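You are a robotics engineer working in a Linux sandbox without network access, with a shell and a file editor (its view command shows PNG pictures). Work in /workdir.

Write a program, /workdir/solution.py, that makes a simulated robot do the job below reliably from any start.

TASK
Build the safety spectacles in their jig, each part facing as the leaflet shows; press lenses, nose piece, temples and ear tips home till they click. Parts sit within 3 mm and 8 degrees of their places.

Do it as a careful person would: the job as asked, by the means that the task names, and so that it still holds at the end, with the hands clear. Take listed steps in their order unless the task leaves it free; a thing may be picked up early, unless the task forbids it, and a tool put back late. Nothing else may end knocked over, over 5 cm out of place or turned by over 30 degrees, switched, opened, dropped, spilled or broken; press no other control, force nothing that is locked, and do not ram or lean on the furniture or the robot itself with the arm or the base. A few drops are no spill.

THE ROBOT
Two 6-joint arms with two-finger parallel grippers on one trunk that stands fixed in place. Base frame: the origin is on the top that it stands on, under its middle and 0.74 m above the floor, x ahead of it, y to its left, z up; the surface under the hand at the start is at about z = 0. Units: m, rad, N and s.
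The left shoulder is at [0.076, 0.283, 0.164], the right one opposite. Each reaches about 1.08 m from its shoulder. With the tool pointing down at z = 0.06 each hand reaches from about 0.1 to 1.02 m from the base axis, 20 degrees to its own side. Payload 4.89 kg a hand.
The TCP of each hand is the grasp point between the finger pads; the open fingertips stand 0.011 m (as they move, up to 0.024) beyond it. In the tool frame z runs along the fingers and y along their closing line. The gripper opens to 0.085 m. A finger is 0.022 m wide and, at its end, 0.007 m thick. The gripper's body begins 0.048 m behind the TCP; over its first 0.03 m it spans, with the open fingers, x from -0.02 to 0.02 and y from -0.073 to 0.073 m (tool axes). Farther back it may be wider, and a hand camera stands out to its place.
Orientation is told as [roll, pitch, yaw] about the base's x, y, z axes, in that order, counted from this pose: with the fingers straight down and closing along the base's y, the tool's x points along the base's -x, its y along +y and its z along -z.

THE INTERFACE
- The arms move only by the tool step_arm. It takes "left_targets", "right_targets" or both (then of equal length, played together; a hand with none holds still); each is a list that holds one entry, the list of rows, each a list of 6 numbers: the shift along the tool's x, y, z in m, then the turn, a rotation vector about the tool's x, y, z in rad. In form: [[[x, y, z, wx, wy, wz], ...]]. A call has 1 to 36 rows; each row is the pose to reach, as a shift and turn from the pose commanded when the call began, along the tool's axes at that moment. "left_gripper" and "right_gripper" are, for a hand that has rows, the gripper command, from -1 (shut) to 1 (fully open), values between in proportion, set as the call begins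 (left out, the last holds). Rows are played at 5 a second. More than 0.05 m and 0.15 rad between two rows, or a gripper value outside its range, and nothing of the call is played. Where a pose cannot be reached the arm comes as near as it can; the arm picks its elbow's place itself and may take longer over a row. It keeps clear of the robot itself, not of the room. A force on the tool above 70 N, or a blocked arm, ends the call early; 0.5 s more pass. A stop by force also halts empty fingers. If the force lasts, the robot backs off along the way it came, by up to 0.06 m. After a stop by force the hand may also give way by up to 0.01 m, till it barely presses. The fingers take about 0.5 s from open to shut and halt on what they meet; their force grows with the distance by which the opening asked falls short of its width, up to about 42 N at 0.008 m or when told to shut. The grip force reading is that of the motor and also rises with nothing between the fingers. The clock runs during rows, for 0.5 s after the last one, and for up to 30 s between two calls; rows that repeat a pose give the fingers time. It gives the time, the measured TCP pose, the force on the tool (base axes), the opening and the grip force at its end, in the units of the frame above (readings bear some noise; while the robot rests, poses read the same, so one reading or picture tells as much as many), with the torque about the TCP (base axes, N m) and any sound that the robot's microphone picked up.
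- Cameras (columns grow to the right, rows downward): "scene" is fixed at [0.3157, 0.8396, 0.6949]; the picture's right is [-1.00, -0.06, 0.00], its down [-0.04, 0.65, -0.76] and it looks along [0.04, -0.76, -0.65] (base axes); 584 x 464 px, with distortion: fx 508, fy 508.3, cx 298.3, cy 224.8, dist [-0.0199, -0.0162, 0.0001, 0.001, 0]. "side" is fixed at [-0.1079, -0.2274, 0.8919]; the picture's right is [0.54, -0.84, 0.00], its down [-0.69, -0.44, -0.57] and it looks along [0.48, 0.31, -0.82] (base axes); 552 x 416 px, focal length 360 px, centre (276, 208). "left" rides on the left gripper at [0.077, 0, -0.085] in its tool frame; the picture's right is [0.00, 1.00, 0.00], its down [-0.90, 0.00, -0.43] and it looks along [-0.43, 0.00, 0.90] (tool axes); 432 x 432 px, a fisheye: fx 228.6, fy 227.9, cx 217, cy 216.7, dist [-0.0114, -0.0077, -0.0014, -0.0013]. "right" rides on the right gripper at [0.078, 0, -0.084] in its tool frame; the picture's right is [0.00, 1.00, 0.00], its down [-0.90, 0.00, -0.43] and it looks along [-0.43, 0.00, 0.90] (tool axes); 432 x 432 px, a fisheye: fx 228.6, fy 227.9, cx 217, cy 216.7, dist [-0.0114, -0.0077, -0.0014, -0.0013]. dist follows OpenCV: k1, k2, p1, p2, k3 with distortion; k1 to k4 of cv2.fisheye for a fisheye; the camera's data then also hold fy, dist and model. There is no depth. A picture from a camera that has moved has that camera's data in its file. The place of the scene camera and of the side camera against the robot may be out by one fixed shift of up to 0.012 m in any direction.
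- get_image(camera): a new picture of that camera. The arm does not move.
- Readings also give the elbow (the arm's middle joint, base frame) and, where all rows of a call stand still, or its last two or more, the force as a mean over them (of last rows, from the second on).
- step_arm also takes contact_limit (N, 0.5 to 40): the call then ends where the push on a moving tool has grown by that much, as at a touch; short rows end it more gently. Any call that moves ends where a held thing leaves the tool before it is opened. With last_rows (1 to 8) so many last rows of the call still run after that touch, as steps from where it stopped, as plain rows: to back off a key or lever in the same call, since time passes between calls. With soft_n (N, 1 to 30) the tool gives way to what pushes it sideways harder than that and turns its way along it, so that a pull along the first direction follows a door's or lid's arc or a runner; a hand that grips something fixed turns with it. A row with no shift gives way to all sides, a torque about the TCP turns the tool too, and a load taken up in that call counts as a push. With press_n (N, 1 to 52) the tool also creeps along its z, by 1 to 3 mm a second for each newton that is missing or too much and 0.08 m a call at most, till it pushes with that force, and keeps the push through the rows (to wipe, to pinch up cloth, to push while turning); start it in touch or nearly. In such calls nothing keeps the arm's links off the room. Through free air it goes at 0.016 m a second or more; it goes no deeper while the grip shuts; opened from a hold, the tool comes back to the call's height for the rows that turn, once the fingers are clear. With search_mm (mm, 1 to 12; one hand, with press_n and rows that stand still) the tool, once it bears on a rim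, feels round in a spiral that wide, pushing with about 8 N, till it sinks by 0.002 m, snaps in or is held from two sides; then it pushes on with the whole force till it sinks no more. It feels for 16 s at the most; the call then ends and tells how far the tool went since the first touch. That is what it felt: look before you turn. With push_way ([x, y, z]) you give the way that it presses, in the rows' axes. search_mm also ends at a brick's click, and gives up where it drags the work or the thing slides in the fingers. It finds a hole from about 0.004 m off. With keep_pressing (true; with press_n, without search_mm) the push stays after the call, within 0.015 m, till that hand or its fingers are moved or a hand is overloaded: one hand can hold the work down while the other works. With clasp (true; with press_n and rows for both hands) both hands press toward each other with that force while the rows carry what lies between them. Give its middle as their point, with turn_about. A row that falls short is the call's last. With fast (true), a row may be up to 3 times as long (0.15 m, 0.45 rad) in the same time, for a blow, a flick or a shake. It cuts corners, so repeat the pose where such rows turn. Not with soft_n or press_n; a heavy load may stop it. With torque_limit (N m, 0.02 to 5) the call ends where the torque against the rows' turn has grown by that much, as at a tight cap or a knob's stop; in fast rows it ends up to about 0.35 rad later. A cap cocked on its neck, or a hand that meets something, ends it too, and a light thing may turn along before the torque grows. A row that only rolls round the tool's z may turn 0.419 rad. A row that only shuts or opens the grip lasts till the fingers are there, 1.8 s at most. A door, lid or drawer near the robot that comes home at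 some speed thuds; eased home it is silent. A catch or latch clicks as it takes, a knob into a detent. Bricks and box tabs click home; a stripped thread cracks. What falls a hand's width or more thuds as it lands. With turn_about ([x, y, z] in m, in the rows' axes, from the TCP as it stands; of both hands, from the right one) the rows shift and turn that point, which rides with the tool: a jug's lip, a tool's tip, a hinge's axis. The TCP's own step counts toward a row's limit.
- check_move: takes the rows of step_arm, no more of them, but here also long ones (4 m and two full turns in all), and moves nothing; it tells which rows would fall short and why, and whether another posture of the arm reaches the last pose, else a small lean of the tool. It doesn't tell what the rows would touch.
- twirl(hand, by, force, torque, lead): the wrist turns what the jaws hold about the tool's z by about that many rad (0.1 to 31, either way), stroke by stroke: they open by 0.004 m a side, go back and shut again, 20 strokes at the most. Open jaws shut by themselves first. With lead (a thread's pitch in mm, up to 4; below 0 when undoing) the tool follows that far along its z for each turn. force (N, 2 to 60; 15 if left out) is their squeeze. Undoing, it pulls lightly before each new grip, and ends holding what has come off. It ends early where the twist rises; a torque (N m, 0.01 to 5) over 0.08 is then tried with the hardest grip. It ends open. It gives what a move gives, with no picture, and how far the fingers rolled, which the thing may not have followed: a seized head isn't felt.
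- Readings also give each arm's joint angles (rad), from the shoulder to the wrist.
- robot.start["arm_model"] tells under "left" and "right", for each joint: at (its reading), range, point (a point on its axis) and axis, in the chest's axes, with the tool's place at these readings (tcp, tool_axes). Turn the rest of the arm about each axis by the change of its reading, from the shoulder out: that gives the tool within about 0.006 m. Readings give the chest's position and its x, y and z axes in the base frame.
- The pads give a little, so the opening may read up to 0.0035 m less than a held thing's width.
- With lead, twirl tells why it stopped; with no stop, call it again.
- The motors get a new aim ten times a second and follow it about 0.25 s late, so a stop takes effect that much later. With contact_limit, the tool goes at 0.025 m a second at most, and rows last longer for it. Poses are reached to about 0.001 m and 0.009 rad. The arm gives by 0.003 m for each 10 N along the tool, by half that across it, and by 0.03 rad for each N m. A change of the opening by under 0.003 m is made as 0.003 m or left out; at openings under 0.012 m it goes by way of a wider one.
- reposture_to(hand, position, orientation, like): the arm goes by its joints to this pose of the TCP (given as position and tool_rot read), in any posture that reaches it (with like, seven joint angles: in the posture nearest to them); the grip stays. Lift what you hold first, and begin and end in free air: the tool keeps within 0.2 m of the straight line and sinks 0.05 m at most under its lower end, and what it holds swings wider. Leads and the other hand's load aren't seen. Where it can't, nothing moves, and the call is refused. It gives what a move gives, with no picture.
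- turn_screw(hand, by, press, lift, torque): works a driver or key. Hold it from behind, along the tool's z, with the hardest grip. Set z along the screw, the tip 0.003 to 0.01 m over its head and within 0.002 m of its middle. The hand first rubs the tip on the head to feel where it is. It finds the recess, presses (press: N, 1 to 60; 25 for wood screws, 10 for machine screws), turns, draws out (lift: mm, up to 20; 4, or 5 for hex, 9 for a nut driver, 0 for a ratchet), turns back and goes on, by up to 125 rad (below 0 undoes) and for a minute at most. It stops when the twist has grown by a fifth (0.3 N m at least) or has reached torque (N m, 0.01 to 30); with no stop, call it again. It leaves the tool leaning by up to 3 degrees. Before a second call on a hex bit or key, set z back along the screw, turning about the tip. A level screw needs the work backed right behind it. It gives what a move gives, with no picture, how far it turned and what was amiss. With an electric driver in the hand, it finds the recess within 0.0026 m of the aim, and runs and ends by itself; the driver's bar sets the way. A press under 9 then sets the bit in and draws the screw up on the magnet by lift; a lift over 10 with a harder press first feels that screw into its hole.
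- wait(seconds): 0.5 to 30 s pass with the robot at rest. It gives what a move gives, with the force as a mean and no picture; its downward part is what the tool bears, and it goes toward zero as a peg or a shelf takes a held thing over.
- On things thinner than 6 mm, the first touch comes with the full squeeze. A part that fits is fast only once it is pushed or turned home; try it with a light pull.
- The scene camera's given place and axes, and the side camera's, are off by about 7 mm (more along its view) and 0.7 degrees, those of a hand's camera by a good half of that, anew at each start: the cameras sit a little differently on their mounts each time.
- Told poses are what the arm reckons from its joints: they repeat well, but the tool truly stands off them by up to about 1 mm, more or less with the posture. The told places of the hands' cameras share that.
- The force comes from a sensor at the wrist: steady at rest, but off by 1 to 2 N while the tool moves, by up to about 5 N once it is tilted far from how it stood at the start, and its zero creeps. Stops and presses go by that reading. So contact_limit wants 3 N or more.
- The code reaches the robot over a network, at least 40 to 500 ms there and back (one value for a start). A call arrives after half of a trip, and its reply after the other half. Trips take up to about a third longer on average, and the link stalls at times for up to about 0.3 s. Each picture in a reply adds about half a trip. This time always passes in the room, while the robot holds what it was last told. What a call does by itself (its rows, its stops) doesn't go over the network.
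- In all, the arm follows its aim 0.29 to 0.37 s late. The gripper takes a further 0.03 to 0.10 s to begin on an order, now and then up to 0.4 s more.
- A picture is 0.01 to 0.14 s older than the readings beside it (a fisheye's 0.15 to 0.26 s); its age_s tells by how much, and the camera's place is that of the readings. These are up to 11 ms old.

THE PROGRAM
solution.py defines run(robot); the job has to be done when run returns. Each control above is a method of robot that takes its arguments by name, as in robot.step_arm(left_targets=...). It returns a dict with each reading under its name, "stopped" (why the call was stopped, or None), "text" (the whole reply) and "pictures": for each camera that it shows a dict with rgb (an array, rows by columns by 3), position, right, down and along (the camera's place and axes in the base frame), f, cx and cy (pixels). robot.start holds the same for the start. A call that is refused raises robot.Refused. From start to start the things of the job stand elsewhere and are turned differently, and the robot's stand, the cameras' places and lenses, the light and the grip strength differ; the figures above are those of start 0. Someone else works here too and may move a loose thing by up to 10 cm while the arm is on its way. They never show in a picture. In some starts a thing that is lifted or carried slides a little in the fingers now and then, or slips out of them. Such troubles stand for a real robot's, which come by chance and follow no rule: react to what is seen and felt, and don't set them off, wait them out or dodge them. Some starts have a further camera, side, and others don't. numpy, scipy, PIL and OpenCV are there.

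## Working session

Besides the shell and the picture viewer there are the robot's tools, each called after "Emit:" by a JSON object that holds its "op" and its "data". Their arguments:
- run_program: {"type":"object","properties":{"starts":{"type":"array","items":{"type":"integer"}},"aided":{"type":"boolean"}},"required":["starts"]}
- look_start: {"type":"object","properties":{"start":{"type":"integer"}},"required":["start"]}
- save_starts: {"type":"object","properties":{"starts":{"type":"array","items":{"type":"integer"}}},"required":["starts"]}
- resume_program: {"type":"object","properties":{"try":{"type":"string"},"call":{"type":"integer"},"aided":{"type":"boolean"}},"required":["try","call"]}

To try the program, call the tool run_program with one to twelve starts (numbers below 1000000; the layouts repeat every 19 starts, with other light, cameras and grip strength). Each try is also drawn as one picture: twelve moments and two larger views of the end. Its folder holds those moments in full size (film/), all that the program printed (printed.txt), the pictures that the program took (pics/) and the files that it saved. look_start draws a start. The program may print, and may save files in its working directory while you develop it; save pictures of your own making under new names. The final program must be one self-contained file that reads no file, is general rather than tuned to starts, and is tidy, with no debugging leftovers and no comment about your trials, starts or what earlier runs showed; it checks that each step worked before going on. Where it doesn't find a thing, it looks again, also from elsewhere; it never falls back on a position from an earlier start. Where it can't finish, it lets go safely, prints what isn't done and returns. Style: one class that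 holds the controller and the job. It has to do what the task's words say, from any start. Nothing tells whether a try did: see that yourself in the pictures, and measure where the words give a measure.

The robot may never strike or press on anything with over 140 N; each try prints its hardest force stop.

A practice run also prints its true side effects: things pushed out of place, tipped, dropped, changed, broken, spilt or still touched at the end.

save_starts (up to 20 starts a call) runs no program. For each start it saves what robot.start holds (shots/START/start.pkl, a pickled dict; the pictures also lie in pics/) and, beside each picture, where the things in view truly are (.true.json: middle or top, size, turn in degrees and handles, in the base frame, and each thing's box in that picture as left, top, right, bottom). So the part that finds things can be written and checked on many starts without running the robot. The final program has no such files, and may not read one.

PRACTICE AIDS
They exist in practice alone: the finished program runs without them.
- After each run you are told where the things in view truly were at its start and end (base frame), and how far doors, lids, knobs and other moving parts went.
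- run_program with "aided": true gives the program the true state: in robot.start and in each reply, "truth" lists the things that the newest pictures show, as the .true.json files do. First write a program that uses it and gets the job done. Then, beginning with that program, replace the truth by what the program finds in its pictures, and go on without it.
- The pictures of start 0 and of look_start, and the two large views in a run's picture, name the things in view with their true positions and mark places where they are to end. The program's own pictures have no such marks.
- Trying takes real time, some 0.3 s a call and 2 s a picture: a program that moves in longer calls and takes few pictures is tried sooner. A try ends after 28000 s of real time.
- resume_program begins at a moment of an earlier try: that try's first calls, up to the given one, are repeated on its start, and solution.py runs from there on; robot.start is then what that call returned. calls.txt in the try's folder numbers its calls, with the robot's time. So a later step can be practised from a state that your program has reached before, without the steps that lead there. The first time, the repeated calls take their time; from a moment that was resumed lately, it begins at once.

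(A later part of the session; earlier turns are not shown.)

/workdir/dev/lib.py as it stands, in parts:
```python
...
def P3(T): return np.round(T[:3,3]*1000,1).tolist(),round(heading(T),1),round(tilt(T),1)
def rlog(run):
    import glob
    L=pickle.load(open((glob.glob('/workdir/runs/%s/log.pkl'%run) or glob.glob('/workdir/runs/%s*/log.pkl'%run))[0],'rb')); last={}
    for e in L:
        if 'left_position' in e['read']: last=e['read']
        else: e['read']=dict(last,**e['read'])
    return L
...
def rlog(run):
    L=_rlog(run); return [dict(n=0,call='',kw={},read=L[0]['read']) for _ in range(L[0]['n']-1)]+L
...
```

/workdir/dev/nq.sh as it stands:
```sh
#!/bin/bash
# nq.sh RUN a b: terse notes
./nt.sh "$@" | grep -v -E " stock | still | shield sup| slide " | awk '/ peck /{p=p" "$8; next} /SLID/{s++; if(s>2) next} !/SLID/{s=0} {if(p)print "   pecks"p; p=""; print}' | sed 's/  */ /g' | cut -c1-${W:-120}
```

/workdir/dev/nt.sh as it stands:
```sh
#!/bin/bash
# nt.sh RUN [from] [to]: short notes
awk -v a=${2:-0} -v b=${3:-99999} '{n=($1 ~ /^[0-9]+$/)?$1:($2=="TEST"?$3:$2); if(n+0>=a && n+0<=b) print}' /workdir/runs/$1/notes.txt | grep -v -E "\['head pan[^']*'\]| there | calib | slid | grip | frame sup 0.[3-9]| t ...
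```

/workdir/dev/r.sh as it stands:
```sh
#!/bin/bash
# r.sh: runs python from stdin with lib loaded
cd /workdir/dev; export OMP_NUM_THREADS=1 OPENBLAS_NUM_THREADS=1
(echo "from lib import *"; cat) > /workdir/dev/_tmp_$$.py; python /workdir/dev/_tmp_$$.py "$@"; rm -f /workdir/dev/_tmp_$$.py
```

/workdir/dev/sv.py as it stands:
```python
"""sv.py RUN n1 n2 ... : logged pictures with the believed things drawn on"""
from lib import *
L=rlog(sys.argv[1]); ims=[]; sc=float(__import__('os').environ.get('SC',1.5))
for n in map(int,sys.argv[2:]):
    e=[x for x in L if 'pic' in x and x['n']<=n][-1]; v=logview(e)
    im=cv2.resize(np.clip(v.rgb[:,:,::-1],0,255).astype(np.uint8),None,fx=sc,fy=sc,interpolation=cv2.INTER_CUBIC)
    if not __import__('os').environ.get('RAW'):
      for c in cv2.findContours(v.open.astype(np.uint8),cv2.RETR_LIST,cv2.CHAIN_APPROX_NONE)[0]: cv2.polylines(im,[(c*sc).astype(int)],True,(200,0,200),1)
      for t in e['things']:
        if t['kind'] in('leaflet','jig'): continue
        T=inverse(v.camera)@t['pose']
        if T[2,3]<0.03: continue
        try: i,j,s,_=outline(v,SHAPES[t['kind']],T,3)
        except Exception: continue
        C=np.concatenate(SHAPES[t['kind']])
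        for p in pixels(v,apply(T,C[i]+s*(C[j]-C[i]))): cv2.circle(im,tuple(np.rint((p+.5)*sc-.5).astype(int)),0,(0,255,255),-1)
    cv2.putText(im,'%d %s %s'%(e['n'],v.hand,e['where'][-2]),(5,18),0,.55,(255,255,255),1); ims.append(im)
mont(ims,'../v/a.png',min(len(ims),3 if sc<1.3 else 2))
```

Emit:
{"op": "run_program", "data": {"starts": [118,119,120,121,122,123,124,126,127,129,130,132], "aided": true}}

```text
start 118: the program ran to its end; ended at 1004 s after 557 calls; force stops 0; side effects: none; picture: runs/032_start118/film.png
truly, at the start (base frame, m): side shield middle [0.174, 0.228, 0.005], turned 139.0 degrees; side shield middle [0.266, -0.137, 0.017], turned 1.0 degrees; nose piece middle [0.42, 0.379, 0.006], turned 163.0 degrees; safety lens middle [0.259, 0.379, 0.025], turned -94.0 degrees; safety frame temple middle [0.131, -0.114, 0.066], turned -67.0 degrees; ear tip middle [0.173, -0.227, 0.034], turned -67.0 degrees; safety lens middle [0.252, 0.289, 0.025], turned -94.0 degrees; safety frame temple middle [0.197, -0.086, 0.066], turned -67.0 degrees; ear tip middle [0.239, -0.199, 0.034], turned -67.0 degrees; leaflet middle [0.532, 0.065, 0.133], turned -96.0 degrees; sealed screw box middle [0.57, 0.624, 0.105], turned -86.0 degrees; safety frame bench lamp switch middle [0.637, 0.753, 0.341], turned to 20.0 degrees (shut 0.0, open 20.0); sealed screw box middle [0.57, 0.63, 0.035], turned -93.0 degrees
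truly, at the end (base frame, m): side shield middle [0.198, 0.167, 0.051], turned -90.0 degrees; side shield middle [0.197, 0.034, 0.051], turned -91.0 degrees; nose piece middle [0.201, 0.1, 0.035], turned -91.0 degrees; safety lens middle [0.2, 0.133, 0.031], turned -91.0 degrees; safety frame temple middle [0.21, 0.166, 0.088], turned -90.0 degrees; ear tip middle [0.205, 0.033, 0.157], turned -90.0 degrees; safety lens middle [0.2, 0.067, 0.031], turned -91.0 degrees; safety frame temple middle [0.208, 0.033, 0.088], turned -90.0 degrees; ear tip middle [0.206, 0.166, 0.157], turned -90.0 degrees; sealed poly bag box middle [0.58, -0.42, 0.035], turned -93.0 degrees; sealed screw box middle [0.57, 0.624, 0.105], turned -86.0 degrees
truly, parts that move: safety frame bench lamp switch turns from 0 (shut) to 20 (open) degrees: 20 at the start, 20 to 20 on the way, 20 at the end
lens: the lens slipped out of the fingers
the spectacles are built
END built 9 calls 557 sim 1003 real 1512 cpu 158 slid137 slid202 slid243 slid414 moved417 moved467

start 119: the program ran to its end; ended at 915 s after 504 calls; force stops 0; side effects: none; picture: runs/032_start119/film.png
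truly, at the start (base frame, m): side shield middle [0.103, 0.067, 0.017], turned -160.0 degrees; side shield middle [0.272, 0.107, 0.005], turned 146.0 degrees; nose piece middle [0.316, 0.162, 0.006], turned -111.0 degrees; safety lens middle [0.235, 0.313, 0.025], turned -106.0 degrees; safety frame temple middle [0.142, -0.194, 0.066], turned -59.0 degrees; ear tip middle [0.197, -0.301, 0.034], turned -59.0 degrees; safety lens middle [0.21, 0.226, 0.025], turned -106.0 degrees; safety frame temple middle [0.204, -0.158, 0.066], turned -59.0 degrees; ear tip middle [0.259, -0.264, 0.034], turned -59.0 degrees; leaflet middle [0.501, -0.025, 0.133], turned -93.0 degrees; sealed screw box middle [0.57, 0.574, 0.105], turned -86.0 degrees; sealed poly bag box middle [0.58, -0.47, 0.035], turned -93.0 degrees; lens rest middle [0.193, 0.278, 0.011], turned -106.0 degrees
truly, at the end (base frame, m): side shield middle [0.198, -0.017, 0.051], turned -88.0 degrees; side shield middle [0.197, 0.116, 0.051], turned -89.0 degrees; nose piece middle [0.201, 0.049, 0.035], turned -89.0 degrees; safety lens middle [0.2, 0.016, 0.031], turned -90.0 degrees; safety frame temple middle [0.209, 0.116, 0.088], turned -90.0 degrees; ear tip middle [0.205, -0.017, 0.157], turned -90.0 degrees; safety lens middle [0.2, 0.082, 0.031], turned -90.0 degrees; safety frame temple middle [0.209, -0.017, 0.088], turned -90.0 degrees; ear tip middle [0.205, 0.116, 0.157], turned -90.0 degrees; safety frame bench lamp switch middle [0.637, 0.703, 0.341], turned to 20.0 degrees (shut 0.0, open 20.0); sealed screw box middle [0.57, 0.574, 0.105], turned -86.0 degrees; sealed poly bag box middle [0.58, -0.47, 0.035], turned -93.0 degrees; sealed screw box middle [0.57, 0.58, 0.035], turned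 -93.0 degrees
truly, parts that move: safety frame bench lamp switch turns from 0 (shut) to 20 (open) degrees: 20 at the start, 20 to 20 on the way, 20 at the end
the spectacles are built
END built 9 calls 504 sim 915 real 1511 cpu 156 moved361 moved409

start 120: the program ran to its end; ended at 1416 s after 743 calls; force stops 0; side effects: none; picture: runs/032_start120/film.png
truly, at the start (base frame, m): side shield middle [0.346, 0.04, 0.025], turned 167.0 degrees; side shield middle [0.462, -0.197, 0.004], turned 125.0 degrees; nose piece middle [0.45, 0.1, 0.006], turned -51.0 degrees; safety lens middle [0.266, 0.306, 0.025], turned -86.0 degrees; safety frame temple middle [0.299, -0.173, 0.066], turned -57.0 degrees; ear tip middle [0.359, -0.277, 0.034], turned -57.0 degrees; safety lens middle [0.272, 0.216, 0.025], turned -86.0 degrees; safety frame temple middle [0.359, -0.134, 0.066], turned -57.0 degrees; ear tip middle [0.419, -0.238, 0.034], turned -57.0 degrees; leaflet middle [0.595, 0.024, 0.133], turned -87.0 degrees; temple holder middle [0.359, -0.205, 0.015], turned -57.0 degrees; safety frame front middle [0.3, 0.05, 0.03], turned -90.0 degrees; sealed screw box middle [0.67, 0.574, 0.105], turned -86.0 degrees; sealed poly bag box middle [0.68, -0.47, 0.035], turned -93.0 degrees; lens rest middle [0.239, 0.258, 0.011], turned -86.0 degrees
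truly, at the end (base frame, m): side shield middle [0.299, -0.016, 0.051], turned -89.0 degrees; side shield middle [0.297, 0.117, 0.051], turned -89.0 degrees; nose piece middle [0.301, 0.05, 0.035], turned -90.0 degrees; safety lens middle [0.3, 0.083, 0.031], turned -89.0 degrees; safety frame temple middle [0.31, -0.016, 0.088], turned -90.0 degrees; ear tip middle [0.306, -0.016, 0.157], turned -90.0 degrees; safety lens middle [0.301, 0.017, 0.031], turned -89.0 degrees; safety frame temple middle [0.308, 0.117, 0.088], turned -89.0 degrees; ear tip middle [0.304, 0.117, 0.157], turned -90.0 degrees; sealed screw box middle [0.67, 0.574, 0.105], turned -86.0 degrees; sealed poly bag box middle [0.68, -0.47, 0.035], turned -93.0 degrees
truly, parts that move: safety frame bench lamp switch turns from 0 (shut) to 20 (open) degrees: 20 at the start, 20 to 20 on the way, 20 at the end
temple: the temple did not come along freely
side shield: the side shield did not come along freely
the spectacles are built
END built 9 calls 743 sim 1415 real 2045 cpu 330 moved263 moved263 moved263 moved264 moved264 moved264

start 121: the program ran to its end; ended at 985 s after 463 calls; force stops 0; side effects: none; picture: runs/032_start121/film.png
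truly, at the start (base frame, m): side shield middle [0.414, -0.177, 0.017], turned 6.0 degrees; side shield middle [0.401, 0.03, 0.017], turned 31.0 degrees; nose piece middle [0.175, 0.252, 0.011], turned 147.0 degrees; safety lens middle [0.299, 0.359, 0.025], turned -109.0 degrees; safety frame temple middle [0.274, -0.082, 0.066], turned -104.0 degrees; ear tip middle [0.239, -0.196, 0.034], turned -104.0 degrees; safety lens middle [0.27, 0.274, 0.025], turned -109.0 degrees; safety frame temple middle [0.344, -0.099, 0.066], turned -104.0 degrees; ear tip middle [0.309, -0.214, 0.034], turned -104.0 degrees; leaflet middle [0.555, 0.092, 0.133], turned -89.0 degrees; steel test ball middle [0.404, 0.346, 0.012], turned -78.0 degrees; odds tin middle [0.404, 0.346, 0.009], turned -78.0 degrees; temple holder middle [0.291, -0.148, 0.015], turned -104.0 degrees; sealed poly bag box middle [0.68, -0.42, 0.035], turned -93.0 degrees
truly, at the end (base frame, m): side shield middle [0.298, 0.034, 0.051], turned -90.0 degrees; side shield middle [0.297, 0.167, 0.051], turned -89.0 degrees; nose piece middle [0.301, 0.1, 0.035], turned -90.0 degrees; safety lens middle [0.3, 0.133, 0.031], turned -90.0 degrees; safety frame temple middle [0.309, 0.167, 0.088], turned -90.0 degrees; ear tip middle [0.305, 0.167, 0.157], turned -90.0 degrees; safety lens middle [0.3, 0.067, 0.031], turned -90.0 degrees; safety frame temple middle [0.309, 0.034, 0.088], turned -90.0 degrees; ear tip middle [0.305, 0.034, 0.157], turned -90.0 degrees; steel test ball middle [0.404, 0.346, 0.012], turned -78.0 degrees; odds tin middle [0.404, 0.346, 0.009], turned -78.0 degrees; sealed screw box middle [0.67, 0.624, 0.105], turned -86.0 degrees; sealed poly bag box middle [0.68, -0.42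, 0.035], turned -93.0 degrees
truly, parts that move: safety frame bench lamp switch turns from 0 (shut) to 20 (open) degrees: 20 at the start, 20 to 20 on the way, 20 at the end
the spectacles are built
END built 9 calls 463 sim 985 real 1472 cpu 132 moved330 moved378

start 122: the program ran to its end; ended at 849 s after 479 calls; force stops 0; side effects: none; picture: runs/032_start122/film.png
truly, at the start (base frame, m): side shield middle [0.314, -0.061, 0.017], turned 134.0 degrees; side shield middle [0.193, 0.095, 0.022], turned 51.0 degrees; nose piece middle [0.14, -0.02, 0.006], turned 20.0 degrees; safety lens middle [0.335, 0.314, 0.025], turned -82.0 degrees; safety frame temple middle [0.125, -0.148, 0.066], turned -90.0 degrees; ear tip middle [0.118, -0.268, 0.034], turned -90.0 degrees; safety lens middle [0.347, 0.225, 0.025], turned -82.0 degrees; safety frame temple middle [0.197, -0.148, 0.066], turned -90.0 degrees; ear tip middle [0.19, -0.268, 0.034], turned -90.0 degrees; leaflet middle [0.524, 0.09, 0.133], turned -90.0 degrees; sealed poly bag box middle [0.63, -0.47, 0.035], turned -93.0 degrees; lens rest middle [0.311, 0.265, 0.011], turned -82.0 degrees; safety frame front middle [0.25, 0.05, 0.03], turned -90.0 degrees
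truly, at the end (base frame, m): side shield middle [0.248, -0.013, 0.052], turned -89.0 degrees; side shield middle [0.246, 0.12, 0.056], turned -90.0 degrees; nose piece middle [0.25, 0.054, 0.038], turned -90.0 degrees; safety lens middle [0.249, 0.087, 0.035], turned -89.0 degrees; safety frame temple middle [0.258, 0.119, 0.093], turned -89.0 degrees; ear tip middle [0.254, 0.116, 0.162], turned -89.0 degrees; safety lens middle [0.25, 0.021, 0.033], turned -89.0 degrees; safety frame temple middle [0.259, -0.014, 0.089], turned -89.0 degrees; ear tip middle [0.256, -0.016, 0.157], turned -89.0 degrees; safety frame bench lamp switch middle [0.687, 0.703, 0.341], turned to 20.0 degrees (shut 0.0, open 20.0); sealed screw box middle [0.62, 0.574, 0.105], turned -86.0 degrees; sealed poly bag box middle [0.63, -0.47, 0.035], turned -93.0 degrees
truly, parts that move: safety frame bench lamp switch turns from 0 (shut) to 20 (open) degrees: 20 at the start, 20 to 20 on the way, 20 at the end
the spectacles are built
END built 9 calls 479 sim 848 real 1399 cpu 138 moved340 moved392 moved434 moved434 moved434 moved434

start 123: the program ran to its end; ended at 980 s after 451 calls; force stops 0; side effects: none; picture: runs/032_start123/film.png
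truly, at the start (base frame, m): side shield middle [0.383, 0.103, 0.017], turned 71.0 degrees; side shield middle [0.216, -0.307, 0.029], turned 111.0 degrees; nose piece middle [0.375, -0.101, 0.006], turned 78.0 degrees; safety lens middle [0.334, 0.267, 0.025], turned -86.0 degrees; safety frame temple middle [0.182, -0.225, 0.066], turned -52.0 degrees; ear tip middle [0.251, -0.323, 0.034], turned -52.0 degrees; safety lens middle [0.34, 0.177, 0.025], turned -86.0 degrees; safety frame temple middle [0.238, -0.181, 0.066], turned -52.0 degrees; ear tip middle [0.308, -0.279, 0.034], turned -52.0 degrees; leaflet middle [0.596, 0.0, 0.133], turned -88.0 degrees; sealed poly bag box middle [0.68, -0.52, 0.035], turned -93.0 degrees; safety frame front middle [0.3, 0.0, 0.03], turned -90.0 degrees; lens rest middle [0.307, 0.22, 0.011], turned -86.0 degrees
truly, at the end (base frame, m): side shield middle [0.297, 0.066, 0.051], turned -89.0 degrees; side shield middle [0.298, -0.067, 0.051], turned -89.0 degrees; nose piece middle [0.301, -0.001, 0.035], turned -89.0 degrees; safety lens middle [0.3, 0.032, 0.031], turned -90.0 degrees; safety frame temple middle [0.309, 0.066, 0.088], turned -89.0 degrees; ear tip middle [0.306, -0.067, 0.157], turned -90.0 degrees; safety lens middle [0.3, -0.034, 0.031], turned -90.0 degrees; safety frame temple middle [0.31, -0.067, 0.088], turned -89.0 degrees; ear tip middle [0.305, 0.066, 0.157], turned -90.0 degrees; sealed screw box middle [0.67, 0.524, 0.105], turned -86.0 degrees; steel test ball middle [0.32, 0.39, 0.012], turned -76.0 degrees; odds tin middle [0.32, 0.39, 0.009], turned -76.0 degrees
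truly, parts that move: safety frame bench lamp switch turns from 0 (shut) to 20 (open) degrees: 20 at the start, 20 to 20 on the way, 20 at the end
the spectacles are built
END built 9 calls 451 sim 979 real 1494 cpu 134 moved316 moved366

start 124: the program ran to its end; ended at 945 s after 484 calls; force stops 0; side effects: none; picture: runs/032_start124/film.png
truly, at the start (base frame, m): side shield middle [0.333, -0.306, 0.017], turned 104.0 degrees; side shield middle [0.308, -0.073, 0.009], turned -93.0 degrees; nose piece middle [0.215, -0.006, 0.006], turned -7.0 degrees; safety lens middle [0.352, 0.311, 0.025], turned -91.0 degrees; safety frame temple middle [0.341, -0.113, 0.066], turned -91.0 degrees; ear tip middle [0.332, -0.233, 0.034], turned -91.0 degrees; safety lens middle [0.35, 0.221, 0.025], turned -91.0 degrees; safety frame temple middle [0.412, -0.115, 0.066], turned -91.0 degrees; ear tip middle [0.404, -0.234, 0.034], turned -91.0 degrees; leaflet middle [0.587, 0.034, 0.133], turned -88.0 degrees; sealed poly bag box middle [0.68, -0.47, 0.035], turned -93.0 degrees; safety frame front middle [0.3, 0.05, 0.03], turned -90.0 degrees; lens rest middle [0.321, 0.267, 0.011], turned -91.0 degrees; temple holder middle [0.372, -0.174, 0.015], turned -91.0 degrees
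truly, at the end (base frame, m): side shield middle [0.298, -0.017, 0.051], turned -90.0 degrees; side shield middle [0.298, 0.116, 0.051], turned -90.0 degrees; nose piece middle [0.301, 0.05, 0.035], turned -90.0 degrees; safety lens middle [0.3, 0.083, 0.031], turned -90.0 degrees; safety frame temple middle [0.309, -0.017, 0.088], turned -90.0 degrees; ear tip middle [0.306, -0.017, 0.157], turned -90.0 degrees; safety lens middle [0.3, 0.017, 0.031], turned -90.0 degrees; safety frame temple middle [0.31, 0.116, 0.088], turned -90.0 degrees; ear tip middle [0.306, 0.116, 0.157], turned -90.0 degrees; sealed screw box middle [0.67, 0.574, 0.105], turned -86.0 degrees; steel test ball middle [0.364, 0.408, 0.012], turned -75.0 degrees; odds tin middle [0.364, 0.408, 0.009], turned -75.0 degrees; sealed poly bag box middle [0.68, -0.47, 0.035], turned -93.0 degrees
truly, parts that move: safety frame bench lamp switch turns from 0 (shut) to 20 (open) degrees: 20 at the start, 20 to 20 on the way, 20 at the end
the spectacles are built
END built 9 calls 484 sim 945 real 1437 cpu 139 slid91 moved348 slid391 moved396 moved399 moved399

start 126: the program ran to its end; ended at 880 s after 499 calls; force stops 0; side effects: none; picture: runs/032_start126/film.png
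truly, at the start (base frame, m): side shield middle [0.26, -0.092, 0.025], turned -89.0 degrees; side shield middle [0.348, -0.179, 0.017], turned 129.0 degrees; nose piece middle [0.085, 0.027, 0.006], turned -96.0 degrees; safety lens middle [0.242, 0.27, 0.025], turned -101.0 degrees; safety frame temple middle [0.226, -0.167, 0.066], turned -96.0 degrees; ear tip middle [0.207, -0.285, 0.034], turned -96.0 degrees; safety lens middle [0.224, 0.182, 0.025], turned -101.0 degrees; safety frame temple middle [0.298, -0.175, 0.066], turned -96.0 degrees; ear tip middle [0.279, -0.293, 0.034], turned -96.0 degrees; leaflet middle [0.518, -0.088, 0.133], turned -90.0 degrees; sealed poly bag box middle [0.63, -0.52, 0.035], turned -93.0 degrees; safety frame front middle [0.25, 0.0, 0.03], turned -90.0 degrees; steel test ball middle [0.362, 0.385, 0.012], turned -85.0 degrees; odds tin middle [0.362, 0.385, 0.009], turned -85.0 degrees; sealed screw box middle [0.62, 0.524, 0.105], turned -86.0 degrees; lens rest middle [0.203, 0.232, 0.011], turned -101.0 degrees
truly, at the end (base frame, m): side shield middle [0.249, 0.066, 0.051], turned -91.0 degrees; side shield middle [0.247, -0.067, 0.051], turned -91.0 degrees; nose piece middle [0.251, 0.0, 0.035], turned -91.0 degrees; safety lens middle [0.25, 0.033, 0.031], turned -91.0 degrees; safety frame temple middle [0.258, -0.067, 0.088], turned -90.0 degrees; ear tip middle [0.256, 0.066, 0.157], turned -91.0 degrees; safety lens middle [0.25, -0.033, 0.031], turned -91.0 degrees; safety frame temple middle [0.26, 0.066, 0.088], turned -91.0 degrees; ear tip middle [0.255, -0.067, 0.157], turned -91.0 degrees; sealed screw box middle [0.62, 0.524, 0.105], turned -86.0 degrees; steel test ball middle [0.362, 0.385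, 0.012], turned -85.0 degrees; odds tin middle [0.362, 0.385, 0.009], turned -85.0 degrees; sealed poly bag box middle [0.63, -0.52, 0.035], turned -93.0 degrees; sealed screw box middle [0.62, 0.53, 0.035], turned -93.0 degrees
truly, parts that move: safety frame bench lamp switch turns from 0 (shut) to 20 (open) degrees: 20 at the start, 20 to 20 on the way, 20 at the end
the spectacles are built
END built 9 calls 499 sim 880 real 1427 cpu 140 moved358 moved407 moved407 moved407

start 127: the program ran to its end; ended at 815 s after 454 calls; force stops 0; side effects: none; picture: runs/032_start127/film.png
truly, at the start (base frame, m): side shield middle [0.216, -0.1, 0.029], turned -48.0 degrees; side shield middle [0.425, -0.059, 0.017], turned 38.0 degrees; nose piece middle [0.187, 0.104, 0.006], turned 134.0 degrees; safety lens middle [0.349, 0.348, 0.025], turned -95.0 degrees; safety frame temple middle [0.213, -0.047, 0.066], turned -124.0 degrees; ear tip middle [0.141, -0.143, 0.034], turned -124.0 degrees; safety lens middle [0.341, 0.258, 0.025], turned -95.0 degrees; safety frame temple middle [0.273, -0.087, 0.066], turned -124.0 degrees; ear tip middle [0.201, -0.183, 0.034], turned -124.0 degrees; leaflet middle [0.61, 0.066, 0.133], turned -88.0 degrees; sealed screw box middle [0.67, 0.624, 0.105], turned -86.0 degrees; lens rest middle [0.315, 0.305, 0.011], turned -95.0 degrees; steel test ball middle [0.338, 0.492, 0.012], turned -64.0 degrees; odds tin middle [0.338, 0.492, 0.009], turned -64.0 degrees; sealed poly bag box middle [0.68, -0.42, 0.035], turned -93.0 degrees; sealed screw box middle [0.67, 0.63, 0.035], turned -93.0 degrees
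truly, at the end (base frame, m): side shield middle [0.298, 0.033, 0.051], turned -89.0 degrees; side shield middle [0.297, 0.166, 0.051], turned -90.0 degrees; nose piece middle [0.301, 0.1, 0.035], turned -90.0 degrees; safety lens middle [0.3, 0.133, 0.031], turned -90.0 degrees; safety frame temple middle [0.309, 0.166, 0.088], turned -90.0 degrees; ear tip middle [0.305, 0.166, 0.157], turned -90.0 degrees; safety lens middle [0.3, 0.067, 0.031], turned -90.0 degrees; safety frame temple middle [0.309, 0.033, 0.088], turned -89.0 degrees; ear tip middle [0.305, 0.033, 0.157], turned -89.0 degrees; sealed screw box middle [0.67, 0.624, 0.105], turned -86.0 degrees; steel test ball middle [0.338, 0.492, 0.012], turned -64.0 degrees; sealed poly bag box middle [0.68, -0.42, 0.035], turned -93.0 degrees; odds tin middle [0.338, 0.492, 0.009], turned -64.0 degrees; lens rest middle [0.315, 0.305, 0.011], turned -95.0 degrees
truly, parts that move: safety frame bench lamp switch turns from 0 (shut) to 20 (open) degrees: 20 at the start, 20 to 20 on the way, 20 at the end
the spectacles are built
END built 9 calls 454 sim 815 real 1291 cpu 137 slid177 moved315 moved364 slid406

start 129: the program ran to its end; ended at 830 s after 455 calls; force stops 0; side effects: none; picture: runs/032_start129/film.png
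truly, at the start (base frame, m): side shield middle [0.45, -0.097, 0.017], turned -69.0 degrees; side shield middle [0.359, -0.003, 0.017], turned -162.0 degrees; nose piece middle [0.431, 0.096, 0.006], turned 29.0 degrees; safety lens middle [0.259, 0.267, 0.025], turned -67.0 degrees; safety frame temple middle [0.186, -0.173, 0.066], turned -116.0 degrees; ear tip middle [0.127, -0.277, 0.034], turned -116.0 degrees; safety lens middle [0.295, 0.184, 0.025], turned -67.0 degrees; safety frame temple middle [0.251, -0.205, 0.066], turned -116.0 degrees; ear tip middle [0.192, -0.309, 0.034], turned -116.0 degrees; leaflet middle [0.637, -0.02, 0.133], turned -91.0 degrees; sealed poly bag box middle [0.68, -0.52, 0.035], turned -93.0 degrees; safety frame front middle [0.3, 0.0, 0.03], turned -90.0 degrees; lens rest middle [0.249, 0.214, 0.011], turned -67.0 degrees
truly, at the end (base frame, m): side shield middle [0.298, -0.067, 0.051], turned -90.0 degrees; side shield middle [0.298, 0.066, 0.051], turned -90.0 degrees; nose piece middle [0.301, 0.0, 0.035], turned -91.0 degrees; safety lens middle [0.3, -0.033, 0.031], turned -90.0 degrees; safety frame temple middle [0.309, 0.066, 0.088], turned -90.0 degrees; ear tip middle [0.306, 0.066, 0.157], turned -90.0 degrees; safety lens middle [0.3, 0.033, 0.031], turned -90.0 degrees; safety frame temple middle [0.309, -0.067, 0.088], turned -90.0 degrees; ear tip middle [0.306, -0.067, 0.157], turned -90.0 degrees; sealed screw box middle [0.67, 0.524, 0.105], turned -86.0 degrees
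truly, parts that move: safety frame bench lamp switch turns from 0 (shut) to 20 (open) degrees: 20 at the start, 20 to 20 on the way, 20 at the end
the spectacles are built
END built 9 calls 455 sim 829 real 1353 cpu 124 moved317 moved365

start 130: the program ran to its end; ended at 853 s after 457 calls; force stops 0; side effects: none; picture: runs/032_start130/film.png
truly, at the start (base frame, m): side shield middle [0.208, -0.242, 0.017], turned -42.0 degrees; side shield middle [0.283, -0.266, 0.017], turned -38.0 degrees; nose piece middle [0.135, 0.118, 0.006], turned 177.0 degrees; safety lens middle [0.323, 0.381, 0.025], turned -75.0 degrees; safety frame temple middle [0.293, -0.067, 0.066], turned -78.0 degrees; ear tip middle [0.312, -0.186, 0.034], turned -78.0 degrees; safety lens middle [0.346, 0.294, 0.025], turned -75.0 degrees; safety frame temple middle [0.364, -0.052, 0.066], turned -78.0 degrees; ear tip middle [0.383, -0.171, 0.034], turned -78.0 degrees; leaflet middle [0.598, 0.206, 0.133], turned -87.0 degrees; temple holder middle [0.338, -0.119, 0.015], turned -78.0 degrees; lens rest middle [0.306, 0.33, 0.011], turned -75.0 degrees; sealed poly bag box middle [0.68, -0.42, 0.035], turned -93.0 degrees; safety frame front middle [0.3, 0.1, 0.03], turned -90.0 degrees; sealed screw box middle [0.67, 0.624, 0.105], turned -86.0 degrees; sealed screw box middle [0.67, 0.63, 0.035], turned -93.0 degrees
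truly, at the end (base frame, m): side shield middle [0.298, 0.166, 0.051], turned -89.0 degrees; side shield middle [0.298, 0.033, 0.051], turned -90.0 degrees; nose piece middle [0.301, 0.1, 0.035], turned -90.0 degrees; safety lens middle [0.3, 0.133, 0.031], turned -90.0 degrees; safety frame temple middle [0.309, 0.033, 0.088], turned -90.0 degrees; ear tip middle [0.306, 0.033, 0.157], turned -89.0 degrees; safety lens middle [0.3, 0.067, 0.031], turned -90.0 degrees; safety frame temple middle [0.309, 0.166, 0.088], turned -89.0 degrees; ear tip middle [0.305, 0.166, 0.157], turned -89.0 degrees; leaflet middle [0.598, 0.206, 0.133], turned -87.0 degrees; sealed screw box middle [0.67, 0.624, 0.105], turned -86.0 degrees; sealed poly bag box middle [0.68, -0.42, 0.035], turned -93.0 degrees
the spectacles are built
END built 9 calls 457 sim 852 real 1383 cpu 127 moved322 moved372

start 132: the program ran to its end; ended at 842 s after 447 calls; force stops 0; side effects: none; picture: runs/032_start132/film.png
truly, at the start (base frame, m): side shield middle [0.396, -0.222, 0.029], turned 4.0 degrees; side shield middle [0.225, -0.152, 0.017], turned -38.0 degrees; nose piece middle [0.401, -0.019, 0.006], turned 43.0 degrees; safety lens middle [0.243, 0.259, 0.025], turned -101.0 degrees; safety frame temple middle [0.307, -0.194, 0.066], turned -81.0 degrees; ear tip middle [0.319, -0.314, 0.034], turned -81.0 degrees; safety lens middle [0.226, 0.171, 0.025], turned -101.0 degrees; safety frame temple middle [0.378, -0.183, 0.066], turned -81.0 degrees; ear tip middle [0.39, -0.303, 0.034], turned -81.0 degrees; leaflet middle [0.597, 0.097, 0.133], turned -100.0 degrees; temple holder middle [0.348, -0.249, 0.015], turned -81.0 degrees; sealed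 poly bag box middle [0.68, -0.52, 0.035], turned -93.0 degrees; safety frame front middle [0.3, 0.0, 0.03], turned -90.0 degrees; steel test ball middle [0.399, 0.315, 0.012], turned -118.0 degrees; odds tin middle [0.399, 0.315, 0.009], turned -118.0 degrees
truly, at the end (base frame, m): side shield middle [0.298, -0.067, 0.051], turned -90.0 degrees; side shield middle [0.298, 0.067, 0.051], turned -90.0 degrees; nose piece middle [0.301, 0.0, 0.035], turned -90.0 degrees; safety lens middle [0.3, 0.033, 0.031], turned -90.0 degrees; safety frame temple middle [0.309, -0.067, 0.088], turned -90.0 degrees; ear tip middle [0.305, -0.067, 0.157], turned -89.0 degrees; safety lens middle [0.3, -0.033, 0.031], turned -90.0 degrees; safety frame temple middle [0.309, 0.066, 0.088], turned -90.0 degrees; ear tip middle [0.305, 0.067, 0.157], turned -90.0 degrees; sealed screw box middle [0.67, 0.524, 0.105], turned -86.0 degrees; steel test ball middle [0.399, 0.315, 0.012], turned -118.0 degrees; odds tin middle [0.399, 0.315, 0.009], turned -118.0 degrees
truly, parts that move: safety frame bench lamp switch turns from 0 (shut) to 20 (open) degrees: 20 at the start, 20 to 20 on the way, 20 at the end
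the spectacles are built
END built 9 calls 447 sim 841 real 1420 cpu 132 moved318 moved363
```

```bash
cd /workdir/dev; W=200 ./nt.sh 032_start122 395 480; echo; W=200 ./nq.sh 032_start120 245 620
```

```text
  404 shield sup 0.98 n 0 moved [0.1, -0.2, 0.1, -3.4, 1.3, 3.4] err [0.1, -0.1, -0.3] y0 t0 
 420 plan ear tip left lean 14/14 w 9.0 open 23 cost -0.9 score 1.08  err [0.5, -0.1, -1.3] y0 t0 
  431 held sup 0.68 n 63 moved [-0.3, -0.7, 0.2, -1.1, 0.5, -0.6] err [-0.7, -0.4, -0.3] y0 t0 
  433 peck u 0.0 v 0.0 height 5.0 
   MOVED 434 side shield by 8 to [248, -12, 59]
   MOVED 434 side shield by 13 to [246, 121, 65]
   MOVED 434 nose piece by 12 to [250, 55, 46]
   MOVED 434 safety lens by 13 to [249, 88, 44]
   MOVED 434 safety lens by 11 to [250, 22, 41]
   MOVED 434 safety frame temple by 14 to [258, 119, 102]
   MOVED 434 safety frame temple by 8 to [259, -14, 96]
   MOVED 434 safety frame front by 12 to [250, 55, 41]
   MOVED 435 side shield by 6 to [248, -12, 52]
   MOVED 435 side shield by 9 to [246, 121, 56]
   MOVED 435 nose piece by 8 to [250, 55, 38]
   MOVED 435 safety lens by 8 to [249, 88, 35]
   MOVED 435 safety lens by 8 to [250, 22, 33]
   MOVED 435 safety frame temple by 8 to [258, 119, 93]
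   MOVED 435 safety frame temple by 7 to [259, -14, 89]
   MOVED 435 safety frame front by 8 to [250, 55, 33]
  435 peck u 1.4 v 0.0 height 10.1 
  436 press push 23.8 sunk -5.1 snap
 457 plan ear tip left lean 0/0 w 9.0 open 23 cost -1.4 score 1.07  err [0.6, 0.7, -1.0] y0 t0 
  468 held sup 0.89 n 94 moved [-0.2, -0.7, -0.0, 0.8, -2.3, 0.6] err [0.2, -0.6, -0.3] y0 t0 
  470 peck u 0.0 v 0.0 height 6.6 
  471 press push 19.2 sunk -6.4 snap

 255 plan temple right lean 0/0 w 3.9 open 18 cost -1.1 score 0.72 err [1.9, -0.2, -0.7] y3 t0 
 MOVED 263 ear tip by 29 to [366, -273, 62]
 MOVED 263 ear tip by 27 to [423, -230, 60]
 MOVED 263 temple holder by 30 to [360, -202, 45]
 MOVED 264 ear tip by 24 to [367, -273, 38]
 MOVED 264 ear tip by 19 to [424, -229, 41]
 MOVED 264 temple holder by 25 to [362, -201, 20]
 266 trouble #### the temple did not come along freely 
 315 plan temple right lean 2/0 w 3.9 open 18 cost -1.1 score 0.81 err [1.5, -0.4, -1.5] y0 t-2 
 327 held sup 0.83 n 120 moved [0.1, -0.2, -0.0, -0.9, -0.5, 0.5] err [0.2, -0.0, -1.8] y0 t-2 
 pecks 5.2 5.1 4.9 5.2 4.9 5.1 5.2
 352 watch sup 0.89 n 104 moved [3.6, 0.1, 1.5, 0.4, -55.5, -0.1] err [1.3, 0.4, 0.6] y0 t1 
 358 held sup 0.83 n 121 moved [0.1, -0.0, 0.0, -1.0, -0.5, 0.5] err [0.8, 0.5, -0.8] y0 t-2 
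 pecks 5.3 5.2 -0.1
 365 press push 9.7 sunk -1.2 snap
 391 plan side shield right lean 0/0 w 15.4 open 29 cost 1.8 score 0.89 VIA TABLE err [2.1, -0.1, -0.2] y-143 t0 
 MOVED 398 ear tip by 8 to [361, -278, 41]
 MOVED 398 ear tip by 23 to [415, -236, 62]
 MOVED 398 temple holder by 15 to [359, -204, 35]
 MOVED 399 ear tip by 6 to [414, -238, 68]
 MOVED 399 temple holder by 4 to [359, -204, 40]
 MOVED 401 ear tip by 74 to [377, -178, 43]
 MOVED 401 ear tip by 131 to [385, -110, 59]
 MOVED 401 temple holder by 84 to [323, -128, 33]
 MOVED 402 ear tip by 7 to [377, -177, 36]
 MOVED 402 ear tip by 18 to [386, -106, 41]
 MOVED 402 temple holder by 13 to [322, -127, 20]
 MOVED 404 ear tip by 6 to [372, -181, 35]
 MOVED 404 ear tip by 5 to [384, -110, 39]
 437 plan side shield right lean 7/0 w 24.0 open 38 cost 1.5 score 0.84 VIA TABLE err [1.5, -0.2, 0.2] y3 t1 
 MOVED 445 ear tip by 7 to [371, -186, 40]
 MOVED 445 ear tip by 22 to [382, -118, 60]
 MOVED 445 temple holder by 15 to [319, -133, 34]
 MOVED 446 ear tip by 7 to [372, -181, 35]
 MOVED 446 ear tip by 22 to [384, -110, 39]
 MOVED 446 temple holder by 15 to [321, -130, 19]
 448 trouble #### the side shield did not come along freely 
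 499 plan side shield left lean 0/0 w 24.0 open 38 cost 0.5 score 0.91 VIA TABLE err [0.5, -0.7, -0.5] y-123 t0 
 MOVED 507 ear tip by 7 to [372, -187, 40]
 MOVED 507 ear tip by 23 to [382, -119, 61]
 MOVED 507 temple holder by 16 to [320, -134, 35]
 MOVED 508 ear tip by 9 to [374, -179, 35]
 MOVED 508 ear tip by 23 to [383, -110, 39]
 MOVED 508 temple holder by 16 to [322, -129, 19]
 530 plan side shield left lean 0/0 w 24.0 open 38 cost 1.5 score 0.91 VIA TABLE err [0.7, -0.9, -0.4] y-163 t0 
 562 plan side shield left lean 30/59 w 15.4 open 29 cost 7.1 score 0.94 VIA TABLE err [1.0, -2.1, -0.6] y162 t0 
 594 plan side shield left lean 0/0 w 9.1 open 23 cost -1.1 score 0.94 err [1.2, -1.2, -0.1] y0 t0 
 606 held sup 0.95 n 76 moved [0.2, -1.2, 0.1, -0.5, -0.2, 0.5] err [0.8, -1.0, -1.0] y0 t-1 
 pecks 103.0
 MOVED 612 side shield by 38 to [297, 117, 51]
```

View /workdir/runs/032_start122/film.png

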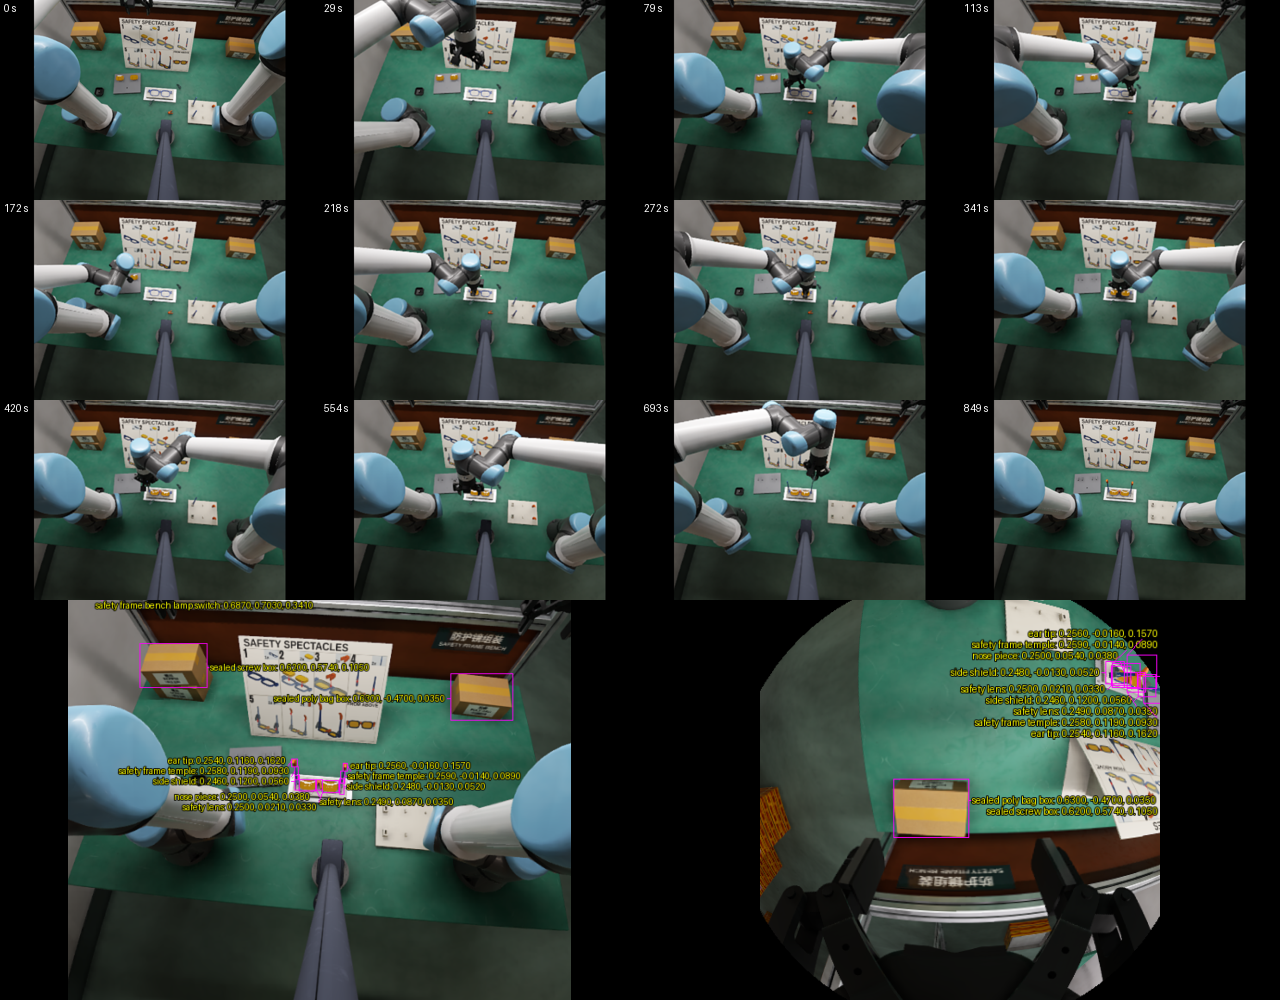

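```bash
cd /workdir/dev; grep -E "^ *(2[0-9][0-9]) " ../runs/032_start120/notes.txt | sed -n '1,40p' | cut -c1-200 | grep -v stock | tail -12; ./r.sh <<'E'
L=rlog('032_start120')
def row(e,h):
    r=e['read']; print(e['n'],e['call'],r.get(h+'_width'),r.get(h+'_contact_force'),r.get(h+'_torque'),r.get(h+'_position'),[(x['centre'],x['yaw'],x['tilt']) for x in r.get('truth') or [] if x['name']=='temple holder'],(r.get('stopped') or '')[:40])
for e in L[258:267]+L[394:404]: row(e,'right')
e=[e for e in L[:260] if 'pic' in e][-1]
for t in e['things']: print(t['kind'],P3(t['pose']))
print([(x['name'],x['centre'],x['yaw'],x['tilt']) for x in e['read']['truth']])
E
SC=1.2 python sv.py 032_start120 245 248 251 259 388 395
```

```text
  219 grip width 4.1 height 0.0 
  224 frame sup 0.46 n 172 moved [0.6, 1.3, 0.2, 0.1, -0.3, 7.0]  
  224 held sup 0.84 n 114 moved [0.2, -0.2, -0.1, 0.4, -1.8, 0.4] err [1.9, 0.6, -0.3] y0 t0 
  224 slid sup 0.84 n 118 moved [3.0, -0.2, -4.8, 0.2, 20.3, 0.1] err [5.9, 0.6, -5.0] y0 t1 
  226 peck u 0.0 v 0.0 height 1.7 
  228 press push 15.7 sunk -1.6 snap
  240 frame sup 0.75 n 700 moved [0.7, 0.3, 0.8, 2.3, -3.0, -1.5]  
  240 temple sup 0.84 n 286 moved [-0.0, -0.0, -0.2, -0.3, 0.3, -0.3] err [1.6, 0.5, 0.7] y0 t0 
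 255 plan temple right lean 0/0 w 3.9 open 18 cost -1.1 score 0.72  err [1.9, -0.2, -0.7] y3 t0 
  259 there sup 0.87 n 82 moved [-0.2, 0.0, -0.0, 1.8, -0.8, 4.5] err [1.7, -0.3, -0.7] y4 t0 
  262 grip width 4.4 height -0.1 
  266 trouble #### the temple did not come along freely 
259 get_image 0.0177 [0.3, -0.3, -0.5] [0.04, 0.03, -0.01] [0.3039, -0.172, 0.1751] [([0.359, -0.206, 0.015], -57.0, 0)] 
260 step_arm 0.0177 [0.0, -0.2, 0.2] [0.02, 0.0, 0.0] [0.3036, -0.1715, 0.1063] [([0.359, -0.206, 0.015], -57.0, 0)] 
261 step_arm 0.0177 [0.3, -0.3, 0.2] [0.03, 0.04, -0.01] [0.3035, -0.1713, 0.1046] [([0.359, -0.206, 0.015], -57.0, 0)] 
262 step_arm 0.0044 [-1.4, 1.5, 0.1] [0.11, 0.1, -0.14] [0.303, -0.171, 0.1046] [([0.359, -0.206, 0.015], -57.0, 0)] 
263 step_arm 0.0041 [-0.1, -0.1, -5.1] [0.14, 0.23, -0.02] [0.3028, -0.1717, 0.1389] [([0.36, -0.202, 0.045], -53.0, 3)] 
264 step_arm 0.0041 [-0.3, -0.6, -2.2] [0.14, 0.06, -0.03] [0.3024, -0.1708, 0.1083] [([0.362, -0.201, 0.02], -53.0, 3)] stopped in row 19 (right hand): the forc
265 step_arm 0.0109 [0.3, -0.3, 0.0] [0.04, 0.04, -0.01] [0.3026, -0.1708, 0.1085] [([0.363, -0.201, 0.02], -53.0, 4)] 
266 step_arm 0.0109 [0.1, -0.2, -0.7] [0.02, 0.01, -0.03] [0.3027, -0.1711, 0.1779] [([0.363, -0.201, 0.02], -53.0, 4)] 
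267 check_move 0.0109 [0.1, -0.2, -0.7] [0.02, 0.01, -0.03] [0.3027, -0.1711, 0.1779] [([0.363, -0.201, 0.02], -53.0, 4)] 
395 step_arm 0.0299 [-0.1, -0.2, 0.5] [0.02, -0.02, 0.0] [0.4579, -0.1861, 0.0351] [([0.363, -0.201, 0.02], -53.0, 4)] 
396 step_arm 0.0299 [1.0, -1.2, 3.4] [-0.01, -0.06, 0.01] [0.4581, -0.1861, 0.0293] [([0.363, -0.201, 0.02], -53.0, 4)] 
397 step_arm 0.0156 [0.2, -2.4, 7.2] [-0.02, -0.12, -0.03] [0.4581, -0.1868, 0.0306] [([0.363, -0.202, 0.02], -53.0, 4)] 
398 step_arm 0.0156 [-0.8, -0.8, -2.8] [0.11, -0.07, -0.03] [0.4569, -0.1863, 0.0623] [([0.359, -0.204, 0.035], -52.0, 17)] 
399 step_arm 0.0156 [-1.2, -0.5, -2.9] [0.08, -0.03, -0.04] [0.4566, -0.1864, 0.0719] [([0.359, -0.204, 0.04], -52.0, 21)] 
400 check_move 0.0156 [-1.2, -0.5, -2.9] [0.08, -0.03, -0.04] [0.4566, -0.1864, 0.0719] [([0.359, -0.204, 0.039], -52.0, 21)] 
401 step_arm 0.0156 [1.9, 0.3, -1.7] [0.17, -0.04, 0.03] [0.4221, -0.0483, 0.0601] [([0.323, -0.128, 0.033], -7.0, 14)] 
402 step_arm 0.0156 [1.6, 0.7, -1.8] [0.08, -0.04, 0.02] [0.4227, -0.0485, 0.035] [([0.322, -0.127, 0.02], -8.0, 4)] 
403 step_arm 0.0156 [0.7, -0.5, 0.5] [0.07, 0.1, -0.01] [0.423, -0.0484, 0.0316] [([0.322, -0.127, 0.019], -8.0, 3)] stopped in row 7 (right hand): the force
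404 step_arm 0.0224 [0.3, -0.5, 0.2] [0.07, 0.04, -0.02] [0.4229, -0.0484, 0.0305] [([0.32, -0.129, 0.019], -9.0, 3)] 
frame ([302.0, 50.1, 26.6], np.float64(-89.8), np.float64(0.2))
jig ([300.7, 48.8, 0.0], np.float64(-90.2), np.float64(0.0))
leaflet ([499.0, 20.0, 0.0], np.float64(-88.0), np.float64(27.0))
lens rest ([239.9, 257.9, 0.0], np.float64(-85.6), np.float64(0.0))
holder ([381.7, -210.6, 0.0], np.float64(-147.0), np.float64(0.0))
lens ([301.9, 83.1, 28.2], np.float64(-89.8), np.float64(0.2))
lens ([302.0, 17.1, 28.1], np.float64(-89.8), np.float64(0.2))
ear tip ([365.2, -274.6, 13.5], np.float64(-47.7), np.float64(3.0))
ear tip ([425.6, -234.8, 13.9], np.float64(-56.8), np.float64(1.7))
nose piece ([310.9, 50.1, 32.3], np.float64(-89.8), np.float64(0.2))
temple ([300.7, -173.2, 10.8], np.float64(-53.6), np.float64(0.3))
temple ([310.7, 116.6, 34.2], np.float64(-89.9), np.float64(0.2))
side shield ([442.7, -198.9, 9.4], np.float64(128.2), np.float64(89.9))
side shield ([344.0, 28.2, 8.0], np.float64(166.5), np.float64(1.4))
[('side shield', [0.346, 0.04, 0.025], 167.0, 0), ('side shield', [0.462, -0.197, 0.004], 125.0, 90), ('nose piece', [0.301, 0.05, 0.035], -90.0, 0), ('safety lens', [0.3, 0.083, 0.031], -90.0, 0), ('safety frame temple', [0.299, -0.173, 0.066], -57.0, 0), ('ear tip', [0.359, -0.277, 0.034], -57.0, 0), ('safety lens', [0.3, 0.017, 0.031], -90.0, 0), ('safety frame temple', [0.309, 0.116, 0.088], -90.0, 0), ('ear tip', [0.419, -0.238, 0.034], -57.0, 0), ('temple holder', [0.359, -0.206, 0.015], -57.0, 0), ('safety frame front', [0.3, 0.05, 0.03], -90.0, 0), ('leaflet', [0.595, 0.024, 0.133], -87.0, 0), ('sealed screw box', [0.67, 0.574, 0.105], -86.0, 0)]
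```

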